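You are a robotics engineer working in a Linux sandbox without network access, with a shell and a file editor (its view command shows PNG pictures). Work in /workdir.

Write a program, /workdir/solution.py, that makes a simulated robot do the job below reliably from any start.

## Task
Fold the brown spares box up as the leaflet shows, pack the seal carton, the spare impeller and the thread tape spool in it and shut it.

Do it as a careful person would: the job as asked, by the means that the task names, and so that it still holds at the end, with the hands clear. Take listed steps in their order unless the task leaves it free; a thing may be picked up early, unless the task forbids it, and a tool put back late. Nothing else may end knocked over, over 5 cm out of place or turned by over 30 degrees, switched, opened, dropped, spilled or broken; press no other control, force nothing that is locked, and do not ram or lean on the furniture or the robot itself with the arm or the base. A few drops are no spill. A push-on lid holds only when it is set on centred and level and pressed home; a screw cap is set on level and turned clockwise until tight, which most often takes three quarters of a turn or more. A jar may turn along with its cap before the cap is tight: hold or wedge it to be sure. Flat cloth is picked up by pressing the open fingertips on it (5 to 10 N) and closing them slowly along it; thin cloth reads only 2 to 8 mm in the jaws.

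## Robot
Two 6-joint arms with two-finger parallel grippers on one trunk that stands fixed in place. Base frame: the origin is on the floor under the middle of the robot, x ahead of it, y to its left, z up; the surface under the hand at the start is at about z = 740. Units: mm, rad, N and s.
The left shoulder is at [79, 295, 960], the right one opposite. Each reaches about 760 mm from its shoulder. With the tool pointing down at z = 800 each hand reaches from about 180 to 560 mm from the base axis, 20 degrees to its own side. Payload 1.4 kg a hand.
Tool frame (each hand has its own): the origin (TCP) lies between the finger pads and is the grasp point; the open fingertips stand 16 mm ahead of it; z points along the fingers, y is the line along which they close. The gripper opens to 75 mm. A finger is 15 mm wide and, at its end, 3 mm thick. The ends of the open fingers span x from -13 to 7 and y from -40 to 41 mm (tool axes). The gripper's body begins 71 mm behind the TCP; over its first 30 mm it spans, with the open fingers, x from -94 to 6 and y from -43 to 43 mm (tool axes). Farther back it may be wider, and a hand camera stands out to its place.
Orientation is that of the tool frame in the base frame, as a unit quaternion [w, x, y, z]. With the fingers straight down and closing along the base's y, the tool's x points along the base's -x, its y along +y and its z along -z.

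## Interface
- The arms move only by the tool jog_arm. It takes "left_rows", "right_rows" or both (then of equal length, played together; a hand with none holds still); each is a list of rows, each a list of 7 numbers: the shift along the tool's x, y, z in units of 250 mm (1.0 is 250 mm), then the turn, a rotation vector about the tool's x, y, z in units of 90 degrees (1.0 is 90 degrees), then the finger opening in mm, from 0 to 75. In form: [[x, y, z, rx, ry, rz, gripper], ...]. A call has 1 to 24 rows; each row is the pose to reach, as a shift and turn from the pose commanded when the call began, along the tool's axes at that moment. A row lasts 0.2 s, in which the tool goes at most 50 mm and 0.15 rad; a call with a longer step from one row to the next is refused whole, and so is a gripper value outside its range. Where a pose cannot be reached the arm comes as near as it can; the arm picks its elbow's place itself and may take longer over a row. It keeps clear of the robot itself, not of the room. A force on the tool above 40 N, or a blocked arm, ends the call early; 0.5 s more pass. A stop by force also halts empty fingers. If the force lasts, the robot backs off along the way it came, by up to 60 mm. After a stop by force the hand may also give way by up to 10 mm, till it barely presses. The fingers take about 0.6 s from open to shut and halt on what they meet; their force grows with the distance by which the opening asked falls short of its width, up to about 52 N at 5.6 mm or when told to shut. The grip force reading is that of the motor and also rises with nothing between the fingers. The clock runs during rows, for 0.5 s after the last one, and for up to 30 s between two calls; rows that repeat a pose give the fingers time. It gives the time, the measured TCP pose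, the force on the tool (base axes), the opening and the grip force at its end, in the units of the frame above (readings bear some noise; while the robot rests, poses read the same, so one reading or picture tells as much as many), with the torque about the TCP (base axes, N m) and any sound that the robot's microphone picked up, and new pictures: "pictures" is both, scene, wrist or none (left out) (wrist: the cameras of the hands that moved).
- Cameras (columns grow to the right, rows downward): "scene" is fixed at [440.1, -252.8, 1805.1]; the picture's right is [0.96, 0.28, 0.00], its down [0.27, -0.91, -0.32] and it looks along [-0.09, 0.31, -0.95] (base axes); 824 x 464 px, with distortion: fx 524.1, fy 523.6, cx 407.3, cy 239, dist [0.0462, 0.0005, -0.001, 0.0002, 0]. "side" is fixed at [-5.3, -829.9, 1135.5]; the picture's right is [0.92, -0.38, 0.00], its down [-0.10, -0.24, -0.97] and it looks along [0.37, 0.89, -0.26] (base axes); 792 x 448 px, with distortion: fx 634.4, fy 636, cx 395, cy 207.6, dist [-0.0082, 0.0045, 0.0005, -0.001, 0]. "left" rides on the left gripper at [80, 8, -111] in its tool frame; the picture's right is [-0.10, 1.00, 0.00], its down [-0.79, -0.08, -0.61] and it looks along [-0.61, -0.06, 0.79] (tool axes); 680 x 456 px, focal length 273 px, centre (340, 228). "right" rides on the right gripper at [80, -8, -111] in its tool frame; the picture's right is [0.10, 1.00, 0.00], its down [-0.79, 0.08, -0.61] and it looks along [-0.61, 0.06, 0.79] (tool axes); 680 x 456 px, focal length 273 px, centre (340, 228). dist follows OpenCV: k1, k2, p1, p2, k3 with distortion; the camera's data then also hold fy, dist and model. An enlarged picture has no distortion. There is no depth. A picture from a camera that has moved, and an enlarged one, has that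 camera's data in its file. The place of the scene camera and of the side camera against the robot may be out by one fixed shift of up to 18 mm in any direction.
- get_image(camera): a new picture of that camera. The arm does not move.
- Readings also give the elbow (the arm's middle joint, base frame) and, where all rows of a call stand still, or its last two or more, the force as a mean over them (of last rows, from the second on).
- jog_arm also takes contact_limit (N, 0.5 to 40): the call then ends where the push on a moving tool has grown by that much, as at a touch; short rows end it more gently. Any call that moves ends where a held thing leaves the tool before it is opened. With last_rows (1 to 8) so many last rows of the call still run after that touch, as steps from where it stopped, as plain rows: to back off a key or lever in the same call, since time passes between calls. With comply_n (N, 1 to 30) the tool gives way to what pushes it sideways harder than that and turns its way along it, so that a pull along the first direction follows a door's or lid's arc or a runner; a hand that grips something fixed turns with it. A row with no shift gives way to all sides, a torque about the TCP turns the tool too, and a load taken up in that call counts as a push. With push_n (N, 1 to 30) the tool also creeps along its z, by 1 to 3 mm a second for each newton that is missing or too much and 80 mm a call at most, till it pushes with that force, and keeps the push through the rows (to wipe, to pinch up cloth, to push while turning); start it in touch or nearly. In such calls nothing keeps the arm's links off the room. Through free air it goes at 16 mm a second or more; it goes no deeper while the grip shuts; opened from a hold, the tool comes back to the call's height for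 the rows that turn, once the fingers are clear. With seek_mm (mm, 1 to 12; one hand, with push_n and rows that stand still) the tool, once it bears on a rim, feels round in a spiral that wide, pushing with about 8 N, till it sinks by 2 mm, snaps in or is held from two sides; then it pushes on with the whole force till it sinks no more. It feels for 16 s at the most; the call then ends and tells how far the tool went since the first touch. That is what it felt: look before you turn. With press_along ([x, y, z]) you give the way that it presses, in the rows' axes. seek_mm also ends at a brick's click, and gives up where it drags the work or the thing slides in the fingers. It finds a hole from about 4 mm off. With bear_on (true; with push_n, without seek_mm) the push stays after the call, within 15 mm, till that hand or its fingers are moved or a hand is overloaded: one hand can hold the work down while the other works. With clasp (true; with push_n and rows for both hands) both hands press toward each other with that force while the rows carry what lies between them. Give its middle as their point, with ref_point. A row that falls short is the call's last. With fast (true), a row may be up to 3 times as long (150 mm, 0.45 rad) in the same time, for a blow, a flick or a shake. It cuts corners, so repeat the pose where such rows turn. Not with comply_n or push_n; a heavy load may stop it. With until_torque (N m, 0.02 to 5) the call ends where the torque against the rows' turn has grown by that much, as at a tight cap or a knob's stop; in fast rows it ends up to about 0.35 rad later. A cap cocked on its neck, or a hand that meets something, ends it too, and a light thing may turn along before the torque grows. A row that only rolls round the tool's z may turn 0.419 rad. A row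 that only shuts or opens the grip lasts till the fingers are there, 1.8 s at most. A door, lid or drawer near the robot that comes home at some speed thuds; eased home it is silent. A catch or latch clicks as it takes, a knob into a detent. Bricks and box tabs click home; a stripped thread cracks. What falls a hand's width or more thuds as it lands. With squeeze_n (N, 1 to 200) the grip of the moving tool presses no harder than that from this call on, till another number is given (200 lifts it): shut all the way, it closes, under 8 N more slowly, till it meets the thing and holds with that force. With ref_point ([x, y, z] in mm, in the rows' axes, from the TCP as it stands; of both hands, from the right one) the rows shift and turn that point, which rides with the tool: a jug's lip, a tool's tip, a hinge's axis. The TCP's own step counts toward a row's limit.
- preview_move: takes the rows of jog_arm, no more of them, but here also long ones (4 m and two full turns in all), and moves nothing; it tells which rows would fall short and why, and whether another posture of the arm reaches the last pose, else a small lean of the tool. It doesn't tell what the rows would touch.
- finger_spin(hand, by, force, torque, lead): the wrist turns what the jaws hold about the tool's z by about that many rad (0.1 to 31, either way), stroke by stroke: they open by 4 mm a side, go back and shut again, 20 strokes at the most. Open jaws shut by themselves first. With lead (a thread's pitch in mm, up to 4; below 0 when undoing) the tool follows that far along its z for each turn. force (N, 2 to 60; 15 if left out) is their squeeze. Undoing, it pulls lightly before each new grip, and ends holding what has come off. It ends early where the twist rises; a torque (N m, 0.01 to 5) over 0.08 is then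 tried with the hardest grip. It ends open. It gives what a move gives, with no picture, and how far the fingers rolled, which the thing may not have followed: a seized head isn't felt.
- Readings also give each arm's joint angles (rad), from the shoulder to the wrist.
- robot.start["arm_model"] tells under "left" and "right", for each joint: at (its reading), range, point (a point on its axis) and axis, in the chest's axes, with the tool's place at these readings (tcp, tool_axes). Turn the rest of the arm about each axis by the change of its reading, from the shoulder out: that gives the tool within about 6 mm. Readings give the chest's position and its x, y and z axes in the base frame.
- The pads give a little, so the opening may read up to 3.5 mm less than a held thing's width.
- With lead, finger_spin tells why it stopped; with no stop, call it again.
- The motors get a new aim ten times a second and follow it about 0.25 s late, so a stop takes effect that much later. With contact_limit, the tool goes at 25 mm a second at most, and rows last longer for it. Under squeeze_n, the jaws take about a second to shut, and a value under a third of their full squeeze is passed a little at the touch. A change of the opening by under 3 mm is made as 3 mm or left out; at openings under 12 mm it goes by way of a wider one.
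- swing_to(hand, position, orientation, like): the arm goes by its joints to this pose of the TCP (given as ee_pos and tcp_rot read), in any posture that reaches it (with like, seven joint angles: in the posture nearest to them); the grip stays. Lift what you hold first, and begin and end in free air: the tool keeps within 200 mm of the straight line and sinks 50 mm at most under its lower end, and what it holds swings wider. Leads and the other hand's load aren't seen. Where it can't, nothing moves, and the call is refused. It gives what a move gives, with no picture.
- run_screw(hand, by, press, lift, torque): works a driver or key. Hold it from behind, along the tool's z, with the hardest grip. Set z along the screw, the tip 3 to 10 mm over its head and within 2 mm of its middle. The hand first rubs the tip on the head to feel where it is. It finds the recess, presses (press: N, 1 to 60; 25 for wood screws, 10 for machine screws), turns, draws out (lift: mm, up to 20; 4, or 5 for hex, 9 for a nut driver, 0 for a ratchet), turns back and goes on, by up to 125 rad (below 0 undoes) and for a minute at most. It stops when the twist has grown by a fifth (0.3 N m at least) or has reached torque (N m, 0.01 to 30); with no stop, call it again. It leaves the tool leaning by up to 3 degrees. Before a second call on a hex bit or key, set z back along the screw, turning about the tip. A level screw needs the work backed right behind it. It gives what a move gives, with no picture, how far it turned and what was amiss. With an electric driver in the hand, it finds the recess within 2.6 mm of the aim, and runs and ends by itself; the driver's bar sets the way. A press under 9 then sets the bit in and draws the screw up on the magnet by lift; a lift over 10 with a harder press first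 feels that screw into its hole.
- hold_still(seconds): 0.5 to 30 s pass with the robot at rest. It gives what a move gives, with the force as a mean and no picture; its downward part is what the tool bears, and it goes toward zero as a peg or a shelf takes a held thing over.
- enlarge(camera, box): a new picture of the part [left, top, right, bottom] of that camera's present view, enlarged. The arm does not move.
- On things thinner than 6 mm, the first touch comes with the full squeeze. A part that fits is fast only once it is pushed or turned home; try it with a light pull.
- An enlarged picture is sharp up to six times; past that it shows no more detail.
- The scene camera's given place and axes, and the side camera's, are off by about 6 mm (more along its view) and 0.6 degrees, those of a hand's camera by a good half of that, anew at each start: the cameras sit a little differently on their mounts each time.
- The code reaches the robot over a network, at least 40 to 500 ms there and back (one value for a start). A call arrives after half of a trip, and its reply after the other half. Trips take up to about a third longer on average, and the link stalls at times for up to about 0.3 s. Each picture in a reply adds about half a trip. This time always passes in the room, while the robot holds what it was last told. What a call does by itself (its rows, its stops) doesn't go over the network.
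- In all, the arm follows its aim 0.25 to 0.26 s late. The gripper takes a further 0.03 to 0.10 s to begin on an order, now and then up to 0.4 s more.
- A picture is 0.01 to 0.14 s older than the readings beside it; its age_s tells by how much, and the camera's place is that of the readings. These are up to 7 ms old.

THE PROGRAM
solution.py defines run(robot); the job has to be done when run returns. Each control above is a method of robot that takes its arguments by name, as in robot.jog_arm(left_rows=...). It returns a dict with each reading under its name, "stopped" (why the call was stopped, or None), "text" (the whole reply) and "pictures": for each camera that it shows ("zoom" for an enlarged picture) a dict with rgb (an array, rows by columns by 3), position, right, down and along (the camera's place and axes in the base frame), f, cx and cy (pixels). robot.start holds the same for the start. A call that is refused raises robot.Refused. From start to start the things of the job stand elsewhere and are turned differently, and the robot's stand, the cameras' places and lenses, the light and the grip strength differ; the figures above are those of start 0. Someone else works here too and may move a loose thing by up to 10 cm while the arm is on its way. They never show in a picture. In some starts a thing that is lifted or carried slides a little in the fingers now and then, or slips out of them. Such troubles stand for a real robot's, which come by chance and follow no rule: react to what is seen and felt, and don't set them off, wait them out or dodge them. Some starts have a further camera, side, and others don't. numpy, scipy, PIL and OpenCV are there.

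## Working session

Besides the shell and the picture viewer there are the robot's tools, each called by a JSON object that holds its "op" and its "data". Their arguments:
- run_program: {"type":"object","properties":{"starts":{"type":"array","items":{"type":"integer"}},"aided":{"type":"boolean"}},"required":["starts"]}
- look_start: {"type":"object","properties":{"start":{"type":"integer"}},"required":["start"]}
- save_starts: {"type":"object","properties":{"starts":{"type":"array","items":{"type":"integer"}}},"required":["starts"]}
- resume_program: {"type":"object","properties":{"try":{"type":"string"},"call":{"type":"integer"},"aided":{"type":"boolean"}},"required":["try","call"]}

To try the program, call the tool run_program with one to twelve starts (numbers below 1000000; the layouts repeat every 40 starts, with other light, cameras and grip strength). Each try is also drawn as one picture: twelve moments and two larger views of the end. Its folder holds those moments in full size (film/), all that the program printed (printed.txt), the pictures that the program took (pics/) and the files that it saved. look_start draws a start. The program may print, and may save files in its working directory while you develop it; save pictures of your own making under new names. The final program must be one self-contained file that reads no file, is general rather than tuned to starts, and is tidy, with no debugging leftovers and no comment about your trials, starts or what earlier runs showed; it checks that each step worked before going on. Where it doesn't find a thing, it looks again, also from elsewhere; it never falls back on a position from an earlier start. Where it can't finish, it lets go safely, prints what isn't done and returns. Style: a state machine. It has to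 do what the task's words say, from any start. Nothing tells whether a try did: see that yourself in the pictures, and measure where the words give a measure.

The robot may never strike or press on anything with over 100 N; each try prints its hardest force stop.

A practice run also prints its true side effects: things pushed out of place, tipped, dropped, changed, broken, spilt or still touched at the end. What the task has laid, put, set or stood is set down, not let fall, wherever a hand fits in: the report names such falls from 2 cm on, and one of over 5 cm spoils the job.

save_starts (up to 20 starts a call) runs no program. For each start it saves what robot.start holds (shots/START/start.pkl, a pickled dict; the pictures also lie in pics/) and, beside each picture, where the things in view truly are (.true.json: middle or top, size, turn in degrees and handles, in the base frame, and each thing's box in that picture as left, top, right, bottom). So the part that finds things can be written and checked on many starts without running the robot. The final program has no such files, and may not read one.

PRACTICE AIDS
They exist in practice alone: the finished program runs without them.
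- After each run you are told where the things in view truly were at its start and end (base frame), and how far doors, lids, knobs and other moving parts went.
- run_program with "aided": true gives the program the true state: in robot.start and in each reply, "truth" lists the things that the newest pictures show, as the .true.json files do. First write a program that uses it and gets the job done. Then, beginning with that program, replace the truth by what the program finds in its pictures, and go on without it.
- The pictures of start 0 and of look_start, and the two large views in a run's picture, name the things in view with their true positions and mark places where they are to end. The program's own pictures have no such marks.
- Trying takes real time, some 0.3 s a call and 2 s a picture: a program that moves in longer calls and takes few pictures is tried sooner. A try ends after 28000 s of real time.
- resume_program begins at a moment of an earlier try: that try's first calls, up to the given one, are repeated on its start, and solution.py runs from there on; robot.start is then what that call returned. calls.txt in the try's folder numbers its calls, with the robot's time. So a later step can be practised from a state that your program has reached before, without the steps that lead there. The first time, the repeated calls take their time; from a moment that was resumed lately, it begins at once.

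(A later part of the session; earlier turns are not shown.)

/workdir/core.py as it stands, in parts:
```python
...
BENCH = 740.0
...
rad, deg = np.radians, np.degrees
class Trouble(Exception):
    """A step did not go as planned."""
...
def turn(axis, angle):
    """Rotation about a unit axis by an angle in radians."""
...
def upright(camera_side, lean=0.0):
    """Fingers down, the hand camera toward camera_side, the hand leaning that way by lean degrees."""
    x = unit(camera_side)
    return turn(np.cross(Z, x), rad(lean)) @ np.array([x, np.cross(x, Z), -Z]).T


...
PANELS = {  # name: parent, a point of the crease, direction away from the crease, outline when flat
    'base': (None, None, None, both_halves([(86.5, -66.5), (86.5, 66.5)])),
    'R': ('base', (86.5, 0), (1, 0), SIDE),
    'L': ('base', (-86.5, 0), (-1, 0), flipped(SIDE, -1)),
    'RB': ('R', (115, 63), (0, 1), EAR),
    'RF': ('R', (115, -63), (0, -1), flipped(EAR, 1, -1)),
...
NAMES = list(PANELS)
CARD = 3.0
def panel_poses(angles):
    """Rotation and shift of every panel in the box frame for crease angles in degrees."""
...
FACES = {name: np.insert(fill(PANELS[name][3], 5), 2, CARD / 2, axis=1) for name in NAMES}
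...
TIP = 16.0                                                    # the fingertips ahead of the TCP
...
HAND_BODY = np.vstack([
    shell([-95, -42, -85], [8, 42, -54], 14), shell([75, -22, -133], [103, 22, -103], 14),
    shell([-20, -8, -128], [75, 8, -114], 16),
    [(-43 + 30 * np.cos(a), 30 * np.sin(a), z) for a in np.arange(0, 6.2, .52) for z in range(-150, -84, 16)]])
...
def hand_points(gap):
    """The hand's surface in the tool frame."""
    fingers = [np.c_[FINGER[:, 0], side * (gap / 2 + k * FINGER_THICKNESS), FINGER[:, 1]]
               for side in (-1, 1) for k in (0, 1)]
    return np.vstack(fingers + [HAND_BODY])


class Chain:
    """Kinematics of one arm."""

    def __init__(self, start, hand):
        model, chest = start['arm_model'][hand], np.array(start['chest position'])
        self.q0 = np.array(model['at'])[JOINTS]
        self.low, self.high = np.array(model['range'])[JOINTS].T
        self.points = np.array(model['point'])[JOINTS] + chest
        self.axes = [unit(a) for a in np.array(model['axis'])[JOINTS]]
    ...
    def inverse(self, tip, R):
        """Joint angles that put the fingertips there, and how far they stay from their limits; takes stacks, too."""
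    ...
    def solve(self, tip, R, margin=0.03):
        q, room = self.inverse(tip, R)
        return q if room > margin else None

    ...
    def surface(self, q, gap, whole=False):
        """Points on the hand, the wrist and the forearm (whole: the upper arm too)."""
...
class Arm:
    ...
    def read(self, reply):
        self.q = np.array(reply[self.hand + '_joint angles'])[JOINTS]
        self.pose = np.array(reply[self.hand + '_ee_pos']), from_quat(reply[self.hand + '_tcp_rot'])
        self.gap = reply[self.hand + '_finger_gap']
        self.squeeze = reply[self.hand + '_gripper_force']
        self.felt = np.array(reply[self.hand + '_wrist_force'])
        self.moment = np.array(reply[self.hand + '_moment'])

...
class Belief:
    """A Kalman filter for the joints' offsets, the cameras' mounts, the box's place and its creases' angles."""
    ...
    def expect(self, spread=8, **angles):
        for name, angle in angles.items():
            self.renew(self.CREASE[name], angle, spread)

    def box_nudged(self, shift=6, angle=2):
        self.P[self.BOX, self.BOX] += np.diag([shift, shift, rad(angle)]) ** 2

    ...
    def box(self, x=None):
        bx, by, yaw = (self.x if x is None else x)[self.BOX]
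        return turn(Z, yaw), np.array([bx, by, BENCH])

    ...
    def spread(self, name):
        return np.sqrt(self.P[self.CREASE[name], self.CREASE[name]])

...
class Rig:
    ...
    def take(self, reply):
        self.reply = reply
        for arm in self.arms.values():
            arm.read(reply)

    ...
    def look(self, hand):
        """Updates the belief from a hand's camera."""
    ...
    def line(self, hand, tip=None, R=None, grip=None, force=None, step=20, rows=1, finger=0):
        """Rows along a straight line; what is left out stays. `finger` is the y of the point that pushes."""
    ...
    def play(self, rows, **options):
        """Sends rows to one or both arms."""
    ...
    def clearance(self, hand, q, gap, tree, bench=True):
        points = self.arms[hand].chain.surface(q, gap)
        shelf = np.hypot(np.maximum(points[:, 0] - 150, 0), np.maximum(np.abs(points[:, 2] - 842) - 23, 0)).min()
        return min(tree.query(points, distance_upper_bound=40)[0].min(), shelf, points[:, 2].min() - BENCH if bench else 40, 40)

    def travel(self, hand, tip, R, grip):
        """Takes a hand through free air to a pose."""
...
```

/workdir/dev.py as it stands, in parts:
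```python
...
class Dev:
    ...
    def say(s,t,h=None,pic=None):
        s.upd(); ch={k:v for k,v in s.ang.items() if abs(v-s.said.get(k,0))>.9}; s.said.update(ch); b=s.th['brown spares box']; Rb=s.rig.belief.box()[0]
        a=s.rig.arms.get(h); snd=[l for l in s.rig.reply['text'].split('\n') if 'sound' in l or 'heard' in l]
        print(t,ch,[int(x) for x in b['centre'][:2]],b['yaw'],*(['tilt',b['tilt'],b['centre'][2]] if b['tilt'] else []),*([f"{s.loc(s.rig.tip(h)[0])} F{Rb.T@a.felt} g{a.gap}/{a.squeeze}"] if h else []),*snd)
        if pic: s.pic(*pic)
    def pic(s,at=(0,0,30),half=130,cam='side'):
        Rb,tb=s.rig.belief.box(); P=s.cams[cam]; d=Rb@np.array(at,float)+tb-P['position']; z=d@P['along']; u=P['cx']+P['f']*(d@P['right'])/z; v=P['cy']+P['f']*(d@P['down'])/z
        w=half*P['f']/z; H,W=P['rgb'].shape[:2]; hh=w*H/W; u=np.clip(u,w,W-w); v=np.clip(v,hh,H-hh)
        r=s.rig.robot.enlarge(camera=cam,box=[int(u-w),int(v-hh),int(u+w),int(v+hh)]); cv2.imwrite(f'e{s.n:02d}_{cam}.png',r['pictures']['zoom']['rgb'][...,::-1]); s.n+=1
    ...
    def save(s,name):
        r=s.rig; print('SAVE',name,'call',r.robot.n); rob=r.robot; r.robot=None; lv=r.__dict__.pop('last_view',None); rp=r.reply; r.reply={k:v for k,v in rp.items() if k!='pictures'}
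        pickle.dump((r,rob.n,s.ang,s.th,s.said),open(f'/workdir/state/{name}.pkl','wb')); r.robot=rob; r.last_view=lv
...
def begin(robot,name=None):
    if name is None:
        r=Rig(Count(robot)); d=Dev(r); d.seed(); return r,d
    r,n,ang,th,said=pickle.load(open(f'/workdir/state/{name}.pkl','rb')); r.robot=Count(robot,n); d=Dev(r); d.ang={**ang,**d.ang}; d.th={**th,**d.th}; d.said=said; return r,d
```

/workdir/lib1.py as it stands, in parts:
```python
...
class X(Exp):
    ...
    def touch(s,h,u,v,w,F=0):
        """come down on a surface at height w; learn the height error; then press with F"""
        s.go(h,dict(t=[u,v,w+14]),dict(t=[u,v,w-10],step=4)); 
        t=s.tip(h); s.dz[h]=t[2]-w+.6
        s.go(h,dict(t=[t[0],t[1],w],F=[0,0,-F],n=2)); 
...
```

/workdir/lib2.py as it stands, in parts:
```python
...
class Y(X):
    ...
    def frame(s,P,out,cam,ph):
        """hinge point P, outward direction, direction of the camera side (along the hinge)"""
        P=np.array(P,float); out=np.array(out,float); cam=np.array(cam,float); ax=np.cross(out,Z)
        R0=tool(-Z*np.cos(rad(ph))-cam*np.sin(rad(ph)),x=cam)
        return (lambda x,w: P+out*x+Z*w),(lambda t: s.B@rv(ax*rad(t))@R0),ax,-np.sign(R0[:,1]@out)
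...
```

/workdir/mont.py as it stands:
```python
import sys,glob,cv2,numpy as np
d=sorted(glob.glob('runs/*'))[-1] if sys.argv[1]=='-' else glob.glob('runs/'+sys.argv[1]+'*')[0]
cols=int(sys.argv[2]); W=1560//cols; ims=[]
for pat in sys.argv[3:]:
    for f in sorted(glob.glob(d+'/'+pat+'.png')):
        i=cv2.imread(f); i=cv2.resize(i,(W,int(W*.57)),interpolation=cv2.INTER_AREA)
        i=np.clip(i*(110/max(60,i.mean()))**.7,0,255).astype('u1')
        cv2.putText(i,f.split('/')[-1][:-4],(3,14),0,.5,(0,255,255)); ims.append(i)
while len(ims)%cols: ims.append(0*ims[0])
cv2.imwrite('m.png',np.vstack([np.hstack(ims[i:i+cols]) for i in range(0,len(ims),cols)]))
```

{"op": "run_program", "data": {"starts": [10], "aided": true}}

```text
start 10: the program ran to its end; ended at 336 s after 189 calls; force stops 0; side effects: none; picture: runs/036_start10/film.png
truly, at the start (base frame, mm): brown spares box middle [392.0, -16.0, 741.0], turned 45.0 degrees; seal carton middle [253.0, -260.0, 752.0], turned 23.0 degrees; brown spares box inside top [391.0, -15.0, 743.0], turned 45.0 degrees; spare impeller middle [469.0, -253.0, 751.0], turned -74.0 degrees; thread tape spool middle [620.0, -203.0, 749.0], turned -129.0 degrees; brown spares box left back ear middle [246.0, -31.0, 741.0], turned to 0.0 degrees (shut 90.0, open 0.0); brown spares box back wall middle [326.0, 50.0, 741.0], turned to -0.0 degrees (shut 90.0, open 0.0); brown spares box left front ear middle [377.0, -162.0, 741.0], turned to -0.0 degrees (shut 90.0, open 0.0); brown spares box left lid wing middle [188.0, 43.0, 741.0], turned to 0.0 degrees (shut 90.0, open 0.0); brown spares box lid middle [263.0, 113.0, 741.0], turned to -0.0 degrees (shut 90.0, open 0.0); brown spares box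 left side middle [311.0, -97.0, 741.0], turned to -0.0 degrees (shut 90.0, open 0.0); brown spares box lid flap middle [203.0, 173.0, 741.0], turned to 0.0 degrees (shut 90.0, open 0.0); brown spares box right back ear middle [407.0, 130.0, 741.0], turned to 0.0 degrees (shut 90.0, open 0.0); brown spares box right lid wing middle [333.0, 188.0, 741.0], turned to 0.0 degrees (shut 90.0, open 0.0); brown spares box front wall middle [459.0, -83.0, 741.0], turned to -0.0 degrees (shut 90.0, open 0.0); brown spares box wall top middle [481.0, -105.0, 741.0], turned to -0.0 degrees (shut 90.0, open 0.0)
truly, at the end (base frame, mm): brown spares box middle [391.0, -17.0, 742.0], turned 45.0 degrees; seal carton middle [253.0, -260.0, 752.0], turned 23.0 degrees; brown spares box inside top [390.0, -16.0, 743.0], turned 45.0 degrees; spare impeller middle [469.0, -253.0, 751.0], turned -74.0 degrees; thread tape spool middle [620.0, -203.0, 749.0], turned -129.0 degrees; brown spares box right lid wing middle [332.0, 187.0, 742.0], turned to 0.2 degrees (shut 90.0, open 0.0); brown spares box left front ear middle [393.0, -116.0, 777.0], turned to 74.8 degrees (shut 90.0, open 0.0); brown spares box lid flap middle [202.0, 172.0, 742.0], turned to 0.0 degrees (shut 90.0, open 0.0); brown spares box right back ear middle [388.0, 91.0, 777.0], turned to 58.1 degrees (shut 90.0, open 0.0); brown spares box left side middle [324.0, -85.0, 768.0], turned to 70.3 degrees (shut 90.0, open 0.0); brown spares box lid middle [262.0, 112.0, 741.0], turned to 0.0 degrees (shut 90.0, open 0.0); brown spares box inner wall middle [501.0, -127.0, 742.0], turned to 0.3 degrees (shut 90.0, open 0.0); brown spares box wall top middle [480.0, -106.0, 742.0], turned to -0.3 degrees (shut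 90.0, open 0.0); brown spares box front wall middle [458.0, -84.0, 742.0], turned to -0.0 degrees (shut 90.0, open 0.0); brown spares box back wall middle [325.0, 49.0, 742.0], turned to 0.0 degrees (shut 90.0, open 0.0); brown spares box right side middle [460.0, 52.0, 767.0], turned to 66.3 degrees (shut 90.0, open 0.0)
truly, parts that move: brown spares box left back ear turns from 90 (shut) to 0 (open) degrees: 0 at the start, 0 to 50.5 on the way, 27.5 at the end; brown spares box back wall turns from 90 (shut) to 0 (open) degrees: -0 at the start, -2.6 to 3.1 on the way, 0 at the end; brown spares box left front ear turns from 90 (shut) to 0 (open) degrees: -0 at the start, -0 to 133.5 on the way, 74.8 at the end; brown spares box left lid wing turns from 90 (shut) to 0 (open) degrees: 0 at the start, 0 to 0.2 on the way, 0.2 at the end; brown spares box lid turns from 90 (shut) to 0 (open) degrees: -0 at the start, -0.5 to 1.1 on the way, 0 at the end; brown spares box left side turns from 90 (shut) to 0 (open) degrees: -0 at the start, -0 to 126.3 on the way, 70.3 at the end; brown spares box lid flap turns from 90 (shut) to 0 (open) degrees: 0 at the start, 0 to 0 on the way, 0 at the end; brown spares box right back ear turns from 90 (shut) to 0 (open) degrees: 0 at the start, 0 to 99.9 on the way, 58.1 at the end
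: 73.9} [391, -18] 45.0 tilt 1 744.0 [-97.7   0.4  45.2] F[ 1.6  4.  -0.8] g2.0/51.4
 seen 73.3+-2.3 fit 1.00 {} [392, -17] 45.0
SAVE sides call 93
pick RB left 25 (0, -60)
pick LB left 19 (0, 120)
pick holder right 29 (0, -150, 60, 0, 1)
held {} [392, -17] 45.0 [   1.5 -151.8    4.1] F[ 2.6 -2.9 11.4] g70.0/0.0
 ear 45 err [ 2.2  0.5 -2.8] {'RB': 25.4, 'R': 92.6} [392, -17] 45.0 tilt 2 744.0 [73.  99.7 33.7] F[ 1.3 -0.9 -1.3] g0.0/39.3
 ear 90 err [ 0.9 10.1 -2.4] {'B': -1.9, 'RB': 65.8, 'F': 1.9, 'T': 1.5, 'R': 90.9} [392, -18] 45.0 tilt 4 749.0 [57.2 80.8 40.9] F[ 0.3  4.4 -0.1] g0.0/39.0
 ear 135 err [-3.3 19.1 -1.9] {'RB': 99.5, 'R': 80.7} [392, -18] 45.0 tilt 3 747.0 [62.3 61.3 43.2] F[-0.4  1.7  0.2] g0.0/39.5
 seen 80+-8.0 75 fit 0.88 {'B': -0.3, 'RB': 58.3, 'F': 0.2, 'T': -0.4, 'R': 75.7} [392, -17] 45.0
 ear 45 err [-4.5  4.8 -4.3] {'LB': 19.3, 'L': 93.9} [392, -17] 45.0 tilt 1 743.0 [-77.  103.8  33. ] F[-2.3  1.3  0. ] g0.0/40.1
 ear 90 err [-4.1 10.5 -2.1] {'LB': 38.6, 'B': -1.5, 'F': 1.9, 'T': 1.6} [392, -18] 45.0 tilt 4 749.0 [-62.6  93.9  42.6] F[0.  4.6 0.3] g0.0/40.3
 ear 135 err [ 1.2 44.3  3.3] {'LB': 46.4, 'B': -2.6, 'I': 1.3} [392, -18] 45.0 tilt 6 752.0 [-63.   90.4  51.1] F[-0.3  8.3  0.9] g0.0/39.8
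 seen 80+-8.0 73 fit 0.81 {'LB': 27.6, 'B': -0.4, 'L': 74.7, 'F': 0.3, 'T': -0.4} [392, -18] 45.0
SAVE earsB call 138
pick RF right 20 (24, -30)
pick LF right 30 (0, 0)
pick holder left 28 (0, 150, 15, 15, -1)
held {} [391, -18] 45.0 [  2.1 151.1   5.4] F[-0.3 -1.8 12.6] g70.0/0.1
 ear 45 err [ 7.9 -2.8  2.8] {'R': 92.1, 'RF': 15.4, 'I': 0.3} [391, -18] 45.0 [  84.4 -107.8   38.5] F[ 3.3 -1.1 -1.3] g0.0/35.0
 ear 90 err [  2.3 -10.8   1.3] {'R': 85.8, 'RF': 69.0} [391, -18] 45.0 [ 58.6 -84.4  44.6] F[ 0.7 -2.1  1.8] g0.0/35.6
 ear 135 err [-1.6 -6.   0.5] {'R': 66.9, 'RF': 126.6} [391, -18] 45.0 [ 66.3 -45.7  44.6] F[-3.3  0.   0.2] g0.0/35.8
 seen 75+-1.9 67 fit 0.80 {'RF': 75.0} [391, -17] 45.0
 ear 45 err [-9.9 -0.5 -3.7] {'B': 0.7, 'LF': 16.3, 'L': 92.9} [391, -17] 45.0 tilt 1 743.0 [-82.2 -99.7  33.4] F[-3.8  0.3 -0.7] g0.0/40.2
 ear 90 err [-5.7 -5.2 -2.4] {'B': 2.3, 'LF': 70.7, 'lid': 1.1, 'L': 86.8} [391, -17] 45.0 tilt 3 747.0 [-63.7 -77.3  42.1] F[ 1.6 -2.  -1. ] g0.0/39.8
 ear 135 err [ 1.5 -8.3 -1.3] {'LF': 133.5, 'L': 81.6} [391, -17] 45.0 tilt 4 746.0 [-68.9 -47.1  43.1] F[ 2.2 -2.6  0.4] g0.0/40.1
 seen 71+-2.7 69 fit 0.87 {'B': 0.0, 'LF': 74.8, 'lid': 0.0, 'L': 70.3} [391, -17] 45.0
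SAVE earsF call 186
SAVE ears call 189
```

```bash
cd /workdir; head -c 1500 runs/036_start10/printed.txt; python mont.py - 2 'e0*'
```

```text
choose R ('left', -1, 25, 0) 32
pinched level -3.0 n3 gaps [63.6, 63.6, 63.6, 63.6, 63.6, 53.2, 50.8, 50.0] {'R': 43.9} [392, -16] 45.0
 seen 18.3+-1.7 fit 1.00 {'R': 18.1} [390, -17] 45.0
 scooped s=12 [ 12.6  39.6 -26.7] {'R': 62.0} [387, -24] 44.0 tilt 1 743.0 [99.1  0.3 42.1] F[ 1.4 -1.6 -1.1] g2.0/52.1
 swung [-32.1  35.4  37.1] {'R': 127.6} [389, -24] 45.0 [54.4 -1.5 37.9] F[0.1 2.1 4.7] g2.0/52.1
 swung [ 11.1  43.9 -14.2] {'R': 75.9} [393, -17] 45.0 tilt 1 742.0 [97.6  0.6 46.4] F[-0.6  0.4 -0.6] g2.0/51.9
 seen 75.5+-8.0 fit 0.99 {} [393, -17] 45.0
choose L ('left', 1, 12, 0) 4
pinched level -2.5 n4 gaps [54.4, 54.4, 51.6, 50.8, 50.0] {'L': 44.9} [392, -18] 45.0
 seen 18.0+-2.5 fit 0.94 {'L': 18.0} [393, -17] 45.0
 scooped s=12 [ 13.4  39.2 -26.7] {'L': 61.3, 'R': 75.0} [396, -13] 45.0 tilt 1 743.0 [-99.9  -0.2  40.5] F[-1.6 -1.1  0. ] g2.0/52.1
 swung [-28.7  32.7  36.7] {'L': 126.1} [397, -13] 45.0 [-57.8   0.2  33.9] F[-0.7  1.4  3.1] g2.0/52.1
 swung [ 11.2  43.9 -14.4] {'L': 73.9} [391, -18] 45.0 tilt 1 744.0 [-97.7   0.4  45.2] F[ 1.6  4.  -0.8] g2.0/51.4
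 seen 73.3+-2.3 fit 1.00 {} [392, -17] 45.0
SAVE sides call 93
pick RB left 25 (0, -60)
pick LB left 19 (0, 120)
pick holder right 29 (0, -150, 60, 0, 1)
held {} [392, -17] 45.0 [   1.5 -151.8    4.1] F[ 2.6 -2.9 11.4] g70.0/0.0
 ear 45 err [ 2.2  0.5 -2.8] {'RB': 25.4, 'R': 92.6} [392, -17] 45.0 tilt 2 744.0 [73.  99.7 33.7] F[ 1.3 -0.9 -1.3] g0.0/39.3
 ear 90 err [ 0.9 10.1 -2.4] {'B': -1.9, 'RB': 65.8, 'F':
```

View /workdir/m.png

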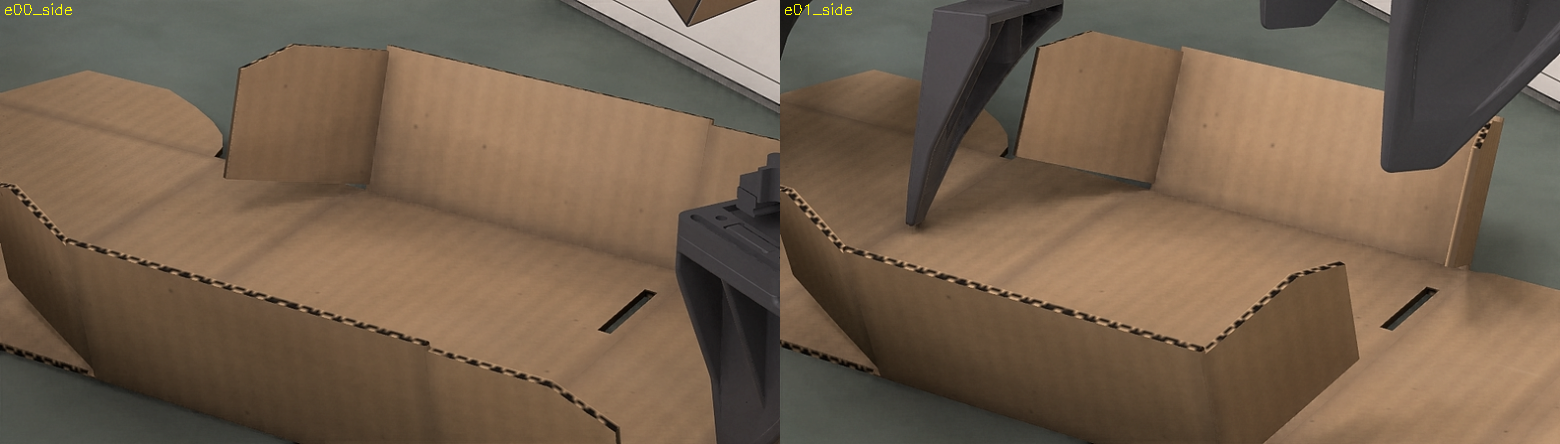

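```bash
cd /workdir
cat > job.py <<'E'
import itertools
from core import *

# ---------------------------------------------------------------- ways of laying a hand on the box
# A pose is the place of the fingertips and the tool's axes, in the box frame.

FLAT_WIDTH = {'L': 54.7, 'R': 54.7, 'F': 55, 'I': 52.6, 'flap': 46.1, 'LW': 46, 'RW': 46}


def sin(angle):
    return np.sin(rad(angle))


def cos(angle):
    return np.cos(rad(angle))


def heading(angle):
    return np.array([cos(angle), sin(angle), 0])


def between(a, b, step):
    """Values from after a up to b, no more than step apart."""
    return np.linspace(a, b, int(abs(b - a) / step) + 2)[1:]


def springs_back_to(angle):
    """Where a crease comes to rest after it was held at this angle."""
    return 0.635 * angle - 6


class Way:
    """One way to do a step: its cost, its telling poses with their finger openings, and the panels it touches."""

    cost, touches, rests = 0, (), ('base',)

    def keys(self):
        raise NotImplementedError


class Across(Way):
    """The jaws across the crease of a panel that lies flat: x runs outward from the crease, w up."""

    def __init__(self, name, side, lean, along=0):
        _, point, out, _ = PANELS[name]
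        self.name, self.width, self.out = name, FLAT_WIDTH[name], np.array([*out, 0.])
        self.axis = np.cross(self.out, Z)
        self.origin = np.array([*point, 6 * abs(sin(lean))]) + along * self.axis
        self.R = upright(side * self.axis, lean)
        self.outer = np.sign(self.R[:, 1] @ self.out)
        self.cost, self.touches, self.rests = 0.3 * abs(lean) + 0.1 * abs(along), (name,), ('base', name)
        self.label = (name, side, lean, along)

    def pose(self, x, w, tilt, y=0):
        """The point that lies y outward of the middle between the tips is at (x, w); the hand tilts inward."""
        R = turn(self.axis, rad(tilt)) @ self.R
        return self.origin + x * self.out + w * Z - y * self.outer * R[:, 1], R

    def polar(self, radius, angle):
        """The shut fingers lie along the panel."""
        return self.pose(radius * cos(angle), CARD / 2 + radius * sin(angle), angle - 90)


class Pinch(Across):
    """The inner finger holds the crease down while the outer one takes the edge up."""

    TILT = 42

    def keys(self):
        return [(self.pose(20, 30, -4), 75), (self.pose(20, 0, -4), 75), (self.pose(0, 3, self.TILT, -26), 52),
                (self.pose(5, 45, 5, -37), 75)]


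class Swing(Across):
    """The fingers take the lifted edge by its faces and turn it past upright."""

    TILT, TOP = -25, 128

    def keys(self):
        return [(self.pose(self.width + 14, 40, self.TILT, 16), 32), (self.pose(self.width - 8, 6, self.TILT, 16), 32),
                (self.polar(self.width - 14, self.TOP), 3), (self.polar(self.width + 15, 75), 40)]


class Stand(Across):
    """Both of these."""

    TILT, TOP = None, None

    def __init__(self, *args):
        super().__init__(*args)
        self.pinch, self.swing = Pinch(*args), Swing(*args)

    def keys(self):
        return self.pinch.keys() + self.swing.keys()


class Grasp(Way):
    """The fingers take a standing side, or one of its ears, by its faces from above."""

    def __init__(self, name, angles, flip, lean):
        self.name, self.angles, self.touches, self.cost = name, angles, (name, name[0]), 0.3 * abs(lean)
        up = np.array([1. if name[0] == 'R' else -1., 0, 0])
        self.point = 121 * up + {'': 0, 'B': 98, 'F': -98}[name[1:]] * Y + CARD / 2 * Z
        self.R = turn(Z, rad(lean)) @ np.array([flip * Y, np.cross(-up, flip * Y), -up]).T
        self.label = (name, flip, lean)

    def pose(self, back=0, **angles):
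        R, t = panel_poses({**self.angles, **angles})[self.name]
        return R @ (self.point - back * self.R[:, 2]) + t, R @ self.R

    def keys(self):
        return [(self.pose(40), 36), (self.pose(), 36)]


class EarTurn(Grasp):
    SIDE, TOP = 84, 138

    def at(self, angle, back=0):
        return self.pose(back, **{self.name[0]: self.SIDE, self.name: angle})

    def keys(self):
        return super().keys() + [(self.at(a), 3) for a in (0, 45, 90, self.TOP)] + [(self.at(80, 40), 24)]


class Hold(Way):
    """Both fingertips press the blank on the bench."""

    GAP = 70

    def __init__(self, panel, v, direction, lean):
        self.tip = np.array([0, v, CARD + 6 * abs(sin(lean))])
        self.R, self.cost, self.rests = upright(heading(direction), lean), 0.15 * abs(lean), ('base', panel)
        self.label = (panel, v, direction, lean)

    def pose(self, up=0):
        return self.tip + up * Z, self.R

    def keys(self):
        return [(self.pose(), self.GAP), (self.pose(30), self.GAP)]


def holds(*spots):
    return [Hold(*spot, direction, lean) for spot in spots for direction in range(0, 360, 30) for lean in (-15, 0, 20, 36)]


class Roll(Across):
    """The inner finger pushes the front wall up and its inner wall over; then the outer one backs the wall."""

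    def __init__(self, side, lean, along=0):
        super().__init__('F', side, lean, along)
        self.touches, self.rests = ('F', 'T', 'I'), ('base', 'F', 'I')

    def at(self, wall, bend, tilt, gap, off=0):
        """The inner fingertip on the inner wall, near its edge; `bend` is that of both top creases together."""
        def ray(angle):
            return np.array([cos(angle), sin(angle)])
        slope = wall + bend
        edge = 55 * ray(wall) + 6.9 * ray(wall + bend / 2) + 52.6 * ray(slope) + (1.5 + off) * ray(slope - 90) + [0, 1.5]
        back = 11 * ray(max(slope, 78 + tilt))
        return self.pose(*(edge - back), tilt, -gap / 2 - 2 * (bend < 90)), gap

    PATH = [(0, 22, -28, 0), (15, 38, -28, 0), (35, 45, -25, 0), (60, 45, -20, 30), (85, 48, -15, 60), (90, 70, -15, 75),
            (90, 95, -15, 72)]

    def keys(self):
        return [self.at(*k) for k in self.PATH] + [(self.pose(-3.5, 20, 2), 12), (self.pose(-3.5, 80, 2), 40)]


def panel_points(angles, names=NAMES):
    return np.vstack([FACES[name] @ R.T + t for name, (R, t) in panel_poses(angles).items() if name in names])


def place_frames(places):
    """Rotations and shifts of box frames from rows of x, y and yaw."""
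    places = np.atleast_2d(places)
    return Rotation.from_euler('z', places[:, 2:]).as_matrix(), np.c_[places[:, :2], np.full(len(places), BENCH)]


def other(hand):
    return HANDS[hand == 'left']


# ---------------------------------------------------------------- where to do a step

class Planner:
    """Finds a hand and a way for a step, and a place for the box at which there is one."""

    GRID = np.array(list(itertools.product(range(250, 640, 20), range(-320, 340, 25), rad(np.arange(0, 360, 10.)))))

    def __init__(self, rig):
        self.rig, self.belief = rig, rig.belief
        self.edge = 150
        self.rest = {hand: (np.array([250, y, 960.]), upright(-X)) for hand, y in zip(HANDS, (480, -480))}
        self.resting = {hand: arm.chain.surface(arm.chain.solve(*self.rest[hand]), 75, True) for hand, arm in rig.arms.items()}

    def clear_of_box(self, ways):
        """Those ways in which the hand keeps off the panels that it is not to touch."""
        angles, trees, kept = self.belief.angles(), {}, []
        for way in ways:
            if way.touches not in trees:
                points = panel_points(angles, [name for name in NAMES if name not in way.touches])
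                trees[way.touches] = cKDTree(np.vstack([points[points[:, 2] > 12], [0, 0, 1e4]]))
            poses, way.gaps = zip(*way.keys())
            way.tips, way.turns = map(np.array, zip(*poses))
            way.points = np.vstack([(hand_points(gap) - TIP * Z) @ R.T + tip for (tip, R), gap in zip(poses, way.gaps)])
            bodies = way.points.reshape(len(poses), -1, 3)[:, -len(HAND_BODY):]
            room = trees[way.touches].query(way.points, distance_upper_bound=20)[0].min()
            if room > 6 and bodies[..., 2].min() > 10:
                way.penalty = way.cost + 20 - min(room, 20)
                kept.append(way)
        return kept

    def joints(self, hand, way, places):
        R, t = place_frames(places)
        tips = np.einsum('nij,kj->nki', R, way.tips) + t[:, None]
        q, room = self.rig.arms[hand].chain.inverse(tips, R[:, None] @ way.turns)
        return q, room.min(1)

    def on_bench(self, places, names):
        corners = panel_points({}, names)[::7]
        R, t = place_frames(places)
        return (R[:, 0] @ corners.T + t[:, :1]).min(1) > self.edge - 10

    def free(self, places):
        """Whether the box stands at these places clear of the robot and of all else."""
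        points = panel_points(self.belief.angles())[::9]
        R, t = place_frames(places)
        points = np.einsum('nij,kj->nki', R, points) + t[:, None]
        tree = cKDTree(np.vstack([[0, 0, 1e4], *self.rig.obstacles.values()]))
        room = tree.query(points, distance_upper_bound=25)[0].min(1)
        return np.minimum(room, points[..., 0].min(1) - 90)

    def best(self, hand, ways, place, avoid, wanted):
        """The best of the ways for this hand, with its worth and the room that the arm sweeps."""
        chain, found = self.rig.arms[hand].chain, (-np.inf, None, None)
        tree = cKDTree(np.vstack([avoid, *self.rig.obstacles.values()]))
        tried = []
        for way in ways:
            q, room = self.joints(hand, way, place)
            if room[0] > wanted and self.on_bench(place, way.rests)[0]:
                tried.append((min(100 * room[0], 30) - way.penalty, q[0], way))
        for worth, qs, way in sorted(tried, key=lambda entry: -entry[0]):
            if worth <= found[0]:
                break
            room = min(self.rig.clearance(hand, q, gap, tree, False) for q, gap in zip(qs, way.gaps))
            if room > 8 + 60 * wanted and worth + min(room - 30, 0) > found[0]:
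                found = worth + min(room - 30, 0), way, np.vstack([chain.surface(q, g, True) for q, g in zip(qs, way.gaps)])
        return found

    def at(self, place, steps, holding, wanted):
        """The working hand, its way for each step and the other hand's hold; or None."""
        choices = []
        for hand in HANDS:
            found = [self.best(hand, ways, place, self.resting[other(hand)], wanted) for ways in steps]
            if all(way for _, way, _ in found):
                swept = np.vstack([points for _, _, points in found])
                worth, hold, _ = self.best(other(hand), holding, place, swept, wanted) if holding else (30, None, None)
                if hold or not holding:
                    choices.append((min(worth, *[f[0] for f in found]), hand, [f[1] for f in found], hold))
        return max(choices, key=lambda choice: choice[0])[1:] if choices else None

    def reaches(self, hand, ways, places, wanted):
        good, supported = np.zeros(len(places), bool), {}
        for way in ways:
            if way.rests not in supported:
                supported[way.rests] = self.on_bench(places, way.rests)
            left = np.flatnonzero(~good & supported[way.rests])
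            if len(left):
                good[left] = self.joints(hand, way, places[left])[1] > wanted
        return good

    def path(self, goal):
        start = self.belief.x[Belief.BOX]
        change = goal - start
        change[2] = (change[2] + np.pi) % (2 * np.pi) - np.pi
        count = int(max(np.linalg.norm(change[:2]) / 14, abs(change[2]) / .06)) + 2
        return start + np.linspace(0, 1, count)[:, None] * change

    def carrier(self, grasps, path):
        """A hand and a grasp that drag the box along this path, or None."""
        room = self.free(path)
        if (room < np.minimum(room[0] - 1, 12)).any() or not self.on_bench(path, ('base',))[1:].all():
            return None
        tried = [(min(100 * self.joints(hand, way, path)[1].min(), 30) - way.penalty, hand, way)
                 for hand in HANDS for way in grasps]
        for _, hand, way in sorted(tried, key=lambda entry: -entry[0]):
            q, room = self.joints(hand, way, path[::-1][::3])
            tree = cKDTree(np.vstack([self.resting[other(hand)], *self.rig.obstacles.values()]))
            if self.joints(hand, way, path)[1].min() > .1 and min(self.rig.clearance(hand, k, 36, tree) for k in q[:, 1]) > 15:
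                return hand, way
        return None

    def station(self, steps, holding, grasps, wanted):
        """The nearest place at which the steps can be done, as a path to it with the hand and grasp that drag it."""
        change = self.GRID - self.belief.x[Belief.BOX]
        distance = np.hypot(np.linalg.norm(change[:, :2], axis=1), 150 * ((change[:, 2] + np.pi) % (2 * np.pi) - np.pi))
        for places in np.array_split(self.GRID[np.argsort(distance)], 30):
            places = places[self.on_bench(places, ('base',))]
            places = places[self.free(places) > 18] if len(places) else places
            good = np.zeros(len(places), bool)
            for hand in HANDS:
                left = np.flatnonzero(~good)
                for who, ways in [(hand, ways) for ways in steps] + [(other(hand), holding)] * bool(holding):
                    left = left[self.reaches(who, ways, places[left], wanted)] if len(left) else left
                good[left] = True
            for place in places[good][:40]:
                path = self.path(place)
                carrier = self.carrier(grasps, path)
                if carrier and self.at(place, steps, holding, wanted):
                    return (path, *carrier)
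        return None


# ---------------------------------------------------------------- the steps

class Folder:
    """Folds the box."""

    def __init__(self, rig):
        self.rig, self.belief, self.planner = rig, rig.belief, Planner(rig)

    def note(self, *args, **options):
        pass

    def leg(self, pose, **options):
        R, t = self.belief.box()
        return dict(tip=R @ pose[0] + t, R=R @ pose[1], **options)

    def approach(self, hand, pose, grip):
        """Goes to a pose by the box and looks at it from there."""
        self.rig.travel(hand, **self.leg(pose), grip=grip)
        return self.rig.look(hand)

    def park(self, hand):
        tip, R = self.planner.rest[hand]
        if np.linalg.norm(self.rig.tip(hand)[0] - tip) > 40:
            self.rig.travel(hand, tip, R, 75)

    def dwell(self, seconds):
        self.rig.take(self.rig.robot.hold_still(seconds=seconds))

    def has_card(self, hand):
        return 1 < self.rig.arms[hand].gap < 5

    def prepare(self, steps, holding=None):
        """Chooses how to do some steps, having first dragged the box to where they can be done."""
        planner = self.planner
        steps = [planner.clear_of_box(ways) for ways in steps]
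        holding = holding and planner.clear_of_box(holding)
        for wanted in (.12, .08, .06):
            choice = planner.at(self.belief.x[Belief.BOX], steps, holding, wanted)
            angles = self.belief.angles()
            grasps = planner.clear_of_box([Grasp(name, angles, flip, lean) for name in 'LR' if angles[name] > 55
                                           for flip in (1, -1) for lean in (-28, -14, 0, 14, 28)])
            move = choice is None and grasps and planner.station(steps, holding, grasps, 2 * wanted)
            if move:
                self.drag(*move)
                choice = planner.at(self.belief.x[Belief.BOX], steps, holding, .06)
            if choice:
                self.note('plan', choice[0], [w.label for w in choice[1]], choice[2] and choice[2].label)
                self.park(other(choice[0]))
                return choice
        raise Trouble('there is no place at which the hands reach the box')

    def drag(self, path, hand, way):
        rig = self.rig
        self.note('drag', hand, way.label, path[-1, :2], deg(path[-1, 2]))
        self.park(other(hand))
        self.approach(hand, way.pose(40), 36)
        way.angles = self.belief.angles()
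        rig.move(hand, self.leg(way.pose(), step=10), dict(grip=0, rows=5))
        held = self.has_card(hand)
        if held:
            rows = []
            for place in self.planner.path(path[-1])[1:]:
                self.belief.x[Belief.BOX] = place
                rows += rig.line(hand, **self.leg(way.pose()))
            rig.play({hand: rows})
        rig.move(hand, dict(grip=30, rows=4), self.leg(way.pose(45)), dict(grip=75, rows=2))
        self.belief.box_nudged(5, 2)
        self.note('dragged', held, rig.look(hand), self.belief.x[Belief.BOX][:2], deg(self.belief.x[44]), truth=True)

    def hold(self, hand, way):
        self.approach(hand, way.pose(30), way.GAP)
        self.rig.move(hand, self.leg(way.pose(6)), self.leg(way.pose(-2), step=3))
        self.rig.move(hand, self.leg(way.pose(), force=-12 * Z))

    def let_go(self, hand, way):
        self.rig.move(hand, dict(force=0 * Z), self.leg(way.pose(30)))

    def measure(self, hand, spread=8, **expected):
        """Looks how far the creases stand after a step that may also have nudged the box."""
        self.belief.expect(spread, **expected)
        self.belief.box_nudged()
        found = self.rig.look(hand)
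        self.note(' seen', {n: f'{self.belief.angles()[n]:.0f}+-{self.belief.spread(n):.1f}' for n in expected}, f'fit {found:.2f}', truth=True)

    def pinch(self, hand, way):
        """Lifts the edge of a flat panel so that it stays off the bench."""
        rig, arm, width, tilt = self.rig, self.rig.arms[hand], way.width, -4
        middle = width + 5 - 37.5

        def tilting_moment():
            moment = arm.moment - np.cross(TIP * arm.pose[1][:, 2] / 1000, arm.felt)
            return -moment @ self.belief.box()[0] @ way.axis

        def rolled(tilt, gap, press):
            return self.leg(way.pose(middle - gap / 2, 3, tilt, -gap / 2), force=-press * Z, finger=-way.outer * gap / 2)

        self.approach(hand, way.pose(middle, 30, tilt), 75)
        rig.move(hand, self.leg(way.pose(middle, 8, tilt)), self.leg(way.pose(middle, -1.5, tilt), step=3))
        rig.move(hand, self.leg(way.pose(middle, 1, tilt), force=-16 * Z))
        for count in range(16):     # until both fingertips bear
            outer_bears = tilting_moment() <= -.3
            if count and not outer_bears:
                break
            tilt += .5 if outer_bears else -2
            rig.move(hand, self.leg(way.pose(middle, 1, tilt), rows=2))
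        if tilting_moment() > .1:
            tilt -= .5
            rig.move(hand, self.leg(way.pose(middle, 1, tilt), rows=2))
        rig.move(hand, dict(grip=width + 14, rows=2))
        rig.move(hand, dict(grip=width + 9, rows=2))
        rig.move(hand, dict(grip=width - 8, rows=8), squeeze_n=14)
        gap, gaps, level = arm.gap, [arm.gap], tilt
        for goal in (20, 32, way.TILT):
            rig.move(hand, *[rolled(t, gap, min(16, 8 / sin(max(t, 1)))) for t in between(tilt, goal, 4)])
            tilt = goal
            gaps.append(arm.gap)
            if arm.gap < width - 6:
                break
        else:
            self.dwell(4)
        self.note('pinched', level, count, gaps, truth=True)
        rig.move(hand, *[rolled(t, gap, 16) for t in between(tilt, 20, 5)])
        arm.grip = arm.gap
        rig.move(hand, dict(grip=75, force=0 * Z, rows=3), self.leg(way.pose(middle - gap / 2, 25, 15, -37)),
                 self.leg(way.pose(5, 45, 5, -37)), squeeze_n=200)
        self.measure(hand, **{way.name: 18})

    def swing(self, hand, way):
        """Takes a lifted panel by its faces and bends it so far that it stays nearly upright."""
        rig, tilt = self.rig, way.TILT
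        angle = self.belief.angles()[way.name]
        edge_x, edge_w = way.width * cos(angle), way.width * sin(angle)
        depth = min((edge_w - 6) / cos(tilt), 18)
        x, w, radius = edge_x + depth * sin(tilt), edge_w - depth * cos(tilt), way.width - depth

        def outer_tip(x, w, **options):
            return self.leg(way.pose(x, w, tilt, 16), **options)

        self.approach(hand, way.pose(x + 22, edge_w + 20, tilt, 16), 32)
        rig.move(hand, outer_tip(x + 10, w + 3, step=8), outer_tip(x + 6, w, step=4), outer_tip(x - 1, w, step=3))
        rig.move(hand, dict(grip=0, rows=5), squeeze_n=10)
        rig.move(hand, self.leg(way.polar(radius - 1, 90 + tilt), step=4), dict(rows=2), squeeze_n=200)
        angle = 90 + tilt
        if self.has_card(hand):
            rig.move(hand, *[self.leg(way.polar(radius, a), force=-3 * Z) for a in between(angle, way.TOP, 4)])
            self.dwell(12)
            self.note(' swung', hand=hand, truth=True)
            angle = springs_back_to(way.TOP)
            rig.move(hand, *[self.leg(way.polar(radius, a), force=0 * Z) for a in between(way.TOP, angle, 4)])
        held = self.has_card(hand)
        rig.move(hand, dict(grip=24, rows=4), self.leg(way.polar(way.width + 15, angle)), dict(grip=75, rows=2))
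        self.measure(hand, 3 if held else 15, **{way.name: angle if held else 20})

    def lift_edge(self, hand, way):
        for _ in range(5):
            if self.belief.angles()[way.name] > 14:
                return
            self.pinch(hand, way)
        raise Trouble(f'the edge of panel {way.name} does not come up')

    def stand(self, *names):
        """Stands up whichever of these flat panels is handiest."""
        hand, (way,), _ = self.prepare([[Stand(name, side, lean) for name in names for side in (1, -1) for lean in (-12, 0, 12, 25)]])
        self.lift_edge(hand, way.pinch)
        self.swing(hand, way.swing)
        return way.name

    def turn_ears(self, names, spots):
        angles = self.belief.angles()
        hand, ways, hold = self.prepare([[EarTurn(name, angles, flip, lean) for flip in (1, -1) for lean in (-12, 0, 12)]
                                         for name in names], holds(*spots))
        self.park(hand)
        self.hold(other(hand), hold)
        for way in ways:
            self.turn_ear(hand, way)
        self.park(hand)
        self.let_go(other(hand), hold)

    def turn_ear(self, hand, way):
        rig, side = self.rig, way.name[0]
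        self.approach(hand, way.pose(40), 36)
        way.angles = self.belief.angles()
        start, rest = way.angles[way.name], springs_back_to(way.TOP)
        rig.move(hand, self.leg(way.pose(), step=10), dict(grip=0, rows=5))
        self.note(' ear grasp', hand=hand, truth=True)
        rig.move(hand, self.leg(way.at(start), rows=2), *[self.leg(way.at(a)) for a in between(start, way.TOP, 5)])
        self.dwell(12)
        self.note(' ear top', hand=hand, truth=True)
        rig.move(hand, *[self.leg(way.at(a)) for a in between(way.TOP, rest, 5)])
        rig.move(hand, dict(grip=24, rows=4), self.leg(way.at(rest, 40)), dict(grip=75, rows=2))
        self.measure(hand, 3, **{way.name: rest, side: way.angles[side]})
E
cat > jd.py <<'E'
import sys; sys.path.insert(0,'/workdir')
from dev import *
import job,time
from job import *
def start(robot,name=None):
    r,d=begin(robot,name); f=Folder(r)
    def note(*a,hand=None,truth=False):
        t=' '.join(str(round(x,2) if isinstance(x,float) else x) for x in a)
        d.say(t,hand) if truth else print(t)
    f.note=note
    if name is None:
        for h in HANDS: r.look(h)
    return r,d,f
E
cat > solution.py <<'E'
import sys; sys.path.insert(0,'/workdir')
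from jd import *
def run(robot):
    r,d,f=start(robot); B=r.belief
    n=f.stand('L','R'); f.stand('LR'.replace(n,''))
    h,(w,),_=f.prepare([[Pinch('I',s,l,a) for s in(1,-1) for l in(-12,0,12,25) for a in(-20,0,20)]]); f.lift_edge(h,w)
    d.save('sides')
    f.turn_ears(('LB','RB'),[('F',-95),('base',-30)])
    f.turn_ears(('LF','RF'),[('lid',150),('B',100)])
    for h in HANDS: f.park(h)
    d.pic(); d.save('ears')
E
time python dry.py 10 v
```

```text
calls 18 ["plan left [('R', -1, 25, 0)] None", '']Traceback (most recent call last):
  File "/workdir/dry.py", line 26, in <module>
    with contextlib.redirect_stdout(f): runpy.run_path('/workdir/solution.py')['run'](F)
                                        ~~~~~~~~~~~~~~~~~~~~~~~~~~~~~~~~~~~~~~~~~~~~~^^^
  File "/workdir/solution.py", line 5, in run
    n=f.stand('L','R'); f.stand('LR'.replace(n,''))
                        ~~~~~~~^^^^^^^^^^^^^^^^^^^^
  File "/workdir/job.py", line 476, in stand
    hand, (way,), _ = self.prepare([[Stand(name, side, lean) for name in names for side in (1, -1) for lean in (-12, 0, 12, 25)]])
                      ~~~~~~~~~~~~^^^^^^^^^^^^^^^^^^^^^^^^^^^^^^^^^^^^^^^^^^^^^^^^^^^^^^^^^^^^^^^^^^^^^^^^^^^^^^^^^^^^^^^^^^^^^^^^
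  File "/workdir/job.py", line 363, in prepare
    raise Trouble('there is no place at which the hands reach the box')
core.Trouble: there is no place at which the hands reach the box

real	0m0.848s
user	0m0.847s
sys	0m0.082s
```

```bash
cd /workdir; cat > /tmp/t.py <<'E'
import sys; sys.path.insert(0,'/workdir')
from jd import *
class Rb_: start=pickle.load(open('/workdir/shots/10/start.pkl','rb'))
r=Rig(Rb_()); r.belief.x[42:45]=392,-16,rad(45); r.belief.expect(R=75); f=Folder(r); p=f.planner
W=p.clear_of_box([Stand('L',s,l) for s in(1,-1) for l in(-12,0,12,25)]); print([(w.label,round(w.penalty)) for w in W])
G=p.clear_of_box([Grasp('R',r.belief.angles(),fl,l) for fl in(1,-1) for l in(-28,-14,0,14,28)]); print([(w.label,round(w.penalty)) for w in G])
for h in HANDS:
    print(h,[p.joints(h,w,r.belief.x[42:45])[1].round(2)[0] for w in W],[p.joints(h,w,r.belief.x[42:45])[1].round(2)[0] for w in G], p.reaches(h,W,p.GRID,.2).sum())
print(p.free(r.belief.x[42:45]))
E
python /tmp/t.py; wc -l job.py
```

```text
[(('L', 1, -12, 0), 4), (('L', 1, 0, 0), 0), (('L', 1, 12, 0), 4), (('L', 1, 25, 0), 8), (('L', -1, -12, 0), 4), (('L', -1, 0, 0), 0), (('L', -1, 12, 0), 4), (('L', -1, 25, 0), 8)]
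[(('R', 1, -28), 20), (('R', 1, -14), 4), (('R', 1, 0), 0), (('R', 1, 14), 4), (('R', 1, 28), 8), (('R', -1, -28), 8), (('R', -1, -14), 4), (('R', -1, 0), 0), (('R', -1, 14), 4), (('R', -1, 28), 20)]
left [np.float64(-1.13), np.float64(-0.38), np.float64(0.36), np.float64(0.85), np.float64(-1.07), np.float64(-0.99), np.float64(-0.88), np.float64(-0.93)] [np.float64(-2.16), np.float64(-1.16), np.float64(-0.14), np.float64(0.61), np.float64(1.09), np.float64(-0.95), np.float64(-0.7), np.float64(-0.72), np.float64(-0.75), np.float64(-0.82)] 4634
right [np.float64(-0.49), np.float64(-0.48), np.float64(-0.46), np.float64(-0.39), np.float64(-0.29), np.float64(-0.36), np.float64(-0.51), np.float64(-0.54)] [np.float64(-1.67), np.float64(-1.53), np.float64(-1.43), np.float64(-1.37), np.float64(-1.35), np.float64(-1.55), np.float64(-1.43), np.float64(-1.35), np.float64(-1.31), np.float64(-1.31)] 4503
[58.]
504 job.py
```

```bash
cd /workdir; python - <<'E'
s=open('job.py').read()
s=s.replace("""                way.penalty = way.cost + 20 - min(room, 20)
""","""                way.penalty = way.cost + 20 - min(room, 20)
                way.outline = np.vstack([outline_of(way.points), outline_of(way.points[abs(way.points[:, 2] - 102) < 30])])
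""")
s=s.replace("""            if len(left):
                good[left] = self.joints(hand, way, places[left])[1] > wanted
""","""            left = left[self.joints(hand, way, places[left])[1] > wanted] if len(left) else left
            if len(left):
                good[left] = self.room(way.outline, places[left]) > 10 + 60 * wanted
""")
a=s.index("    def free(self, places):"); b=s.index("    def best(self")
s=s[:a]+'''    def room(self, points, places):
        """How far points that go with the box stay from the robot's trunk and from all else."""
        R, t = place_frames(places)
        points = np.einsum('nij,kj->nki', R, points) + t[:, None]
        tree = cKDTree(np.vstack([[0, 0, 1e4], *self.rig.obstacles.values()]))
        return np.minimum(tree.query(points, distance_upper_bound=30)[0], trunk_distance(points)).min(1)

    def free(self, places):
        return self.room(panel_points(self.belief.angles())[::9], places)

'''+s[b:]
s=s.replace('''def other(hand):''','''def outline_of(points):
    """The points that stand out when seen from above."""
    return points[cv2.convexHull(points[:, :2].astype('f4'), returnPoints=False).ravel()]


def other(hand):''')
open('job.py','w').write(s)
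s=open('core.py').read()
s=s.replace("""        shelf = np.hypot(np.maximum(points[:, 0] - 150, 0), np.maximum(np.abs(points[:, 2] - 842) - 23, 0)).min()
        return min(tree.query(points, distance_upper_bound=40)[0].min(), shelf, points[:, 2].min() - BENCH if bench else 40, 40)
""","""        room = np.minimum(tree.query(points, distance_upper_bound=40)[0], trunk_distance(points)).min()
        return min(room, points[:, 2].min() - BENCH if bench else 40, 40)
""")
s=s.replace('''class Chain:''','''def trunk_distance(points):
    """How far points lie from the robot's trunk and its shelf."""
    x, z = points[..., 0], points[..., 2]
    return np.minimum(np.hypot(np.maximum(x - 150, 0), np.maximum(np.abs(z - 842) - 23, 0)), np.where(z < 820, x - 70, 99))


class Chain:''')
open('core.py','w').write(s)
E
time python dry.py 10 v
```

```text
calls 18 ["plan left [('R', -1, 25, 0)] None", '']Traceback (most recent call last):
  File "/workdir/dry.py", line 26, in <module>
    with contextlib.redirect_stdout(f): runpy.run_path('/workdir/solution.py')['run'](F)
                                        ~~~~~~~~~~~~~~~~~~~~~~~~~~~~~~~~~~~~~~~~~~~~~^^^
  File "/workdir/solution.py", line 5, in run
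    n=f.stand('L','R'); f.stand('LR'.replace(n,''))
                        ~~~~~~~^^^^^^^^^^^^^^^^^^^^
  File "/workdir/job.py", line 484, in stand
    hand, (way,), _ = self.prepare([[Stand(name, side, lean) for name in names for side in (1, -1) for lean in (-12, 0, 12, 25)]])
                      ~~~~~~~~~~~~^^^^^^^^^^^^^^^^^^^^^^^^^^^^^^^^^^^^^^^^^^^^^^^^^^^^^^^^^^^^^^^^^^^^^^^^^^^^^^^^^^^^^^^^^^^^^^^^
  File "/workdir/job.py", line 371, in prepare
    raise Trouble('there is no place at which the hands reach the box')
core.Trouble: there is no place at which the hands reach the box

real	0m0.676s
user	0m0.838s
sys	0m0.040s
```

```bash
cd /workdir; cat >> /tmp/t.py <<'E'
print('----'); print(p.on_bench(r.belief.x[42:45],('base','L')), p.station([W],None,G,.24))
for w in W[2:4]:
    q,m=p.joints('left',w,r.belief.x[42:45]); tree=cKDTree(p.resting['right']); print([round(r.clearance('left',k,g,tree,False)) for k,g in zip(q[0],w.gaps)])
E
python /tmp/t.py | sed -n '/----/,$p'; python - <<'E'
import sys; sys.path.insert(0,'/workdir')
from jd import *
print(panel_points({},('base',))[::7].shape, 'base' in ('base',), [n for n in NAMES if n in ('base','L')])
E
grep -n "def measure" -A8 job.py; grep -n "Rig.look" dry.py
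```

```text
----
[ True] (array([[392. , -16. ,   0.8],
       [401. , -18. ,   0.7],
       [410. , -20. ,   0.7]]), 'left', <job.Grasp object at 0x7ff5647e5480>)
[40, 40, 40, 40, 11, 14, 40, 40]
[36, 36, 40, 35, 0, 6, 40, 36]
(144, 3) True ['base', 'L']
399:    def measure(self, hand, spread=8, **expected):
400-        """Looks how far the creases stand after a step that may also have nudged the box."""
401-        self.belief.expect(spread, **expected)
402-        self.belief.box_nudged()
403-        found = self.rig.look(hand)
404-        self.note(' seen', {n: f'{self.belief.angles()[n]:.0f}+-{self.belief.spread(n):.1f}' for n in expected}, f'fit {found:.2f}', truth=True)
405-
406-    def pinch(self, hand, way):
407-        """Lifts the edge of a flat panel so that it stays off the bench."""
23:    os.makedirs('/tmp/dry',exist_ok=True); os.chdir('/tmp/dry'); Rig.look=lambda s,h,**k: 1; Dev.fit=Dev.say=Dev.save=Dev.pic=lambda *a,**k:None
```

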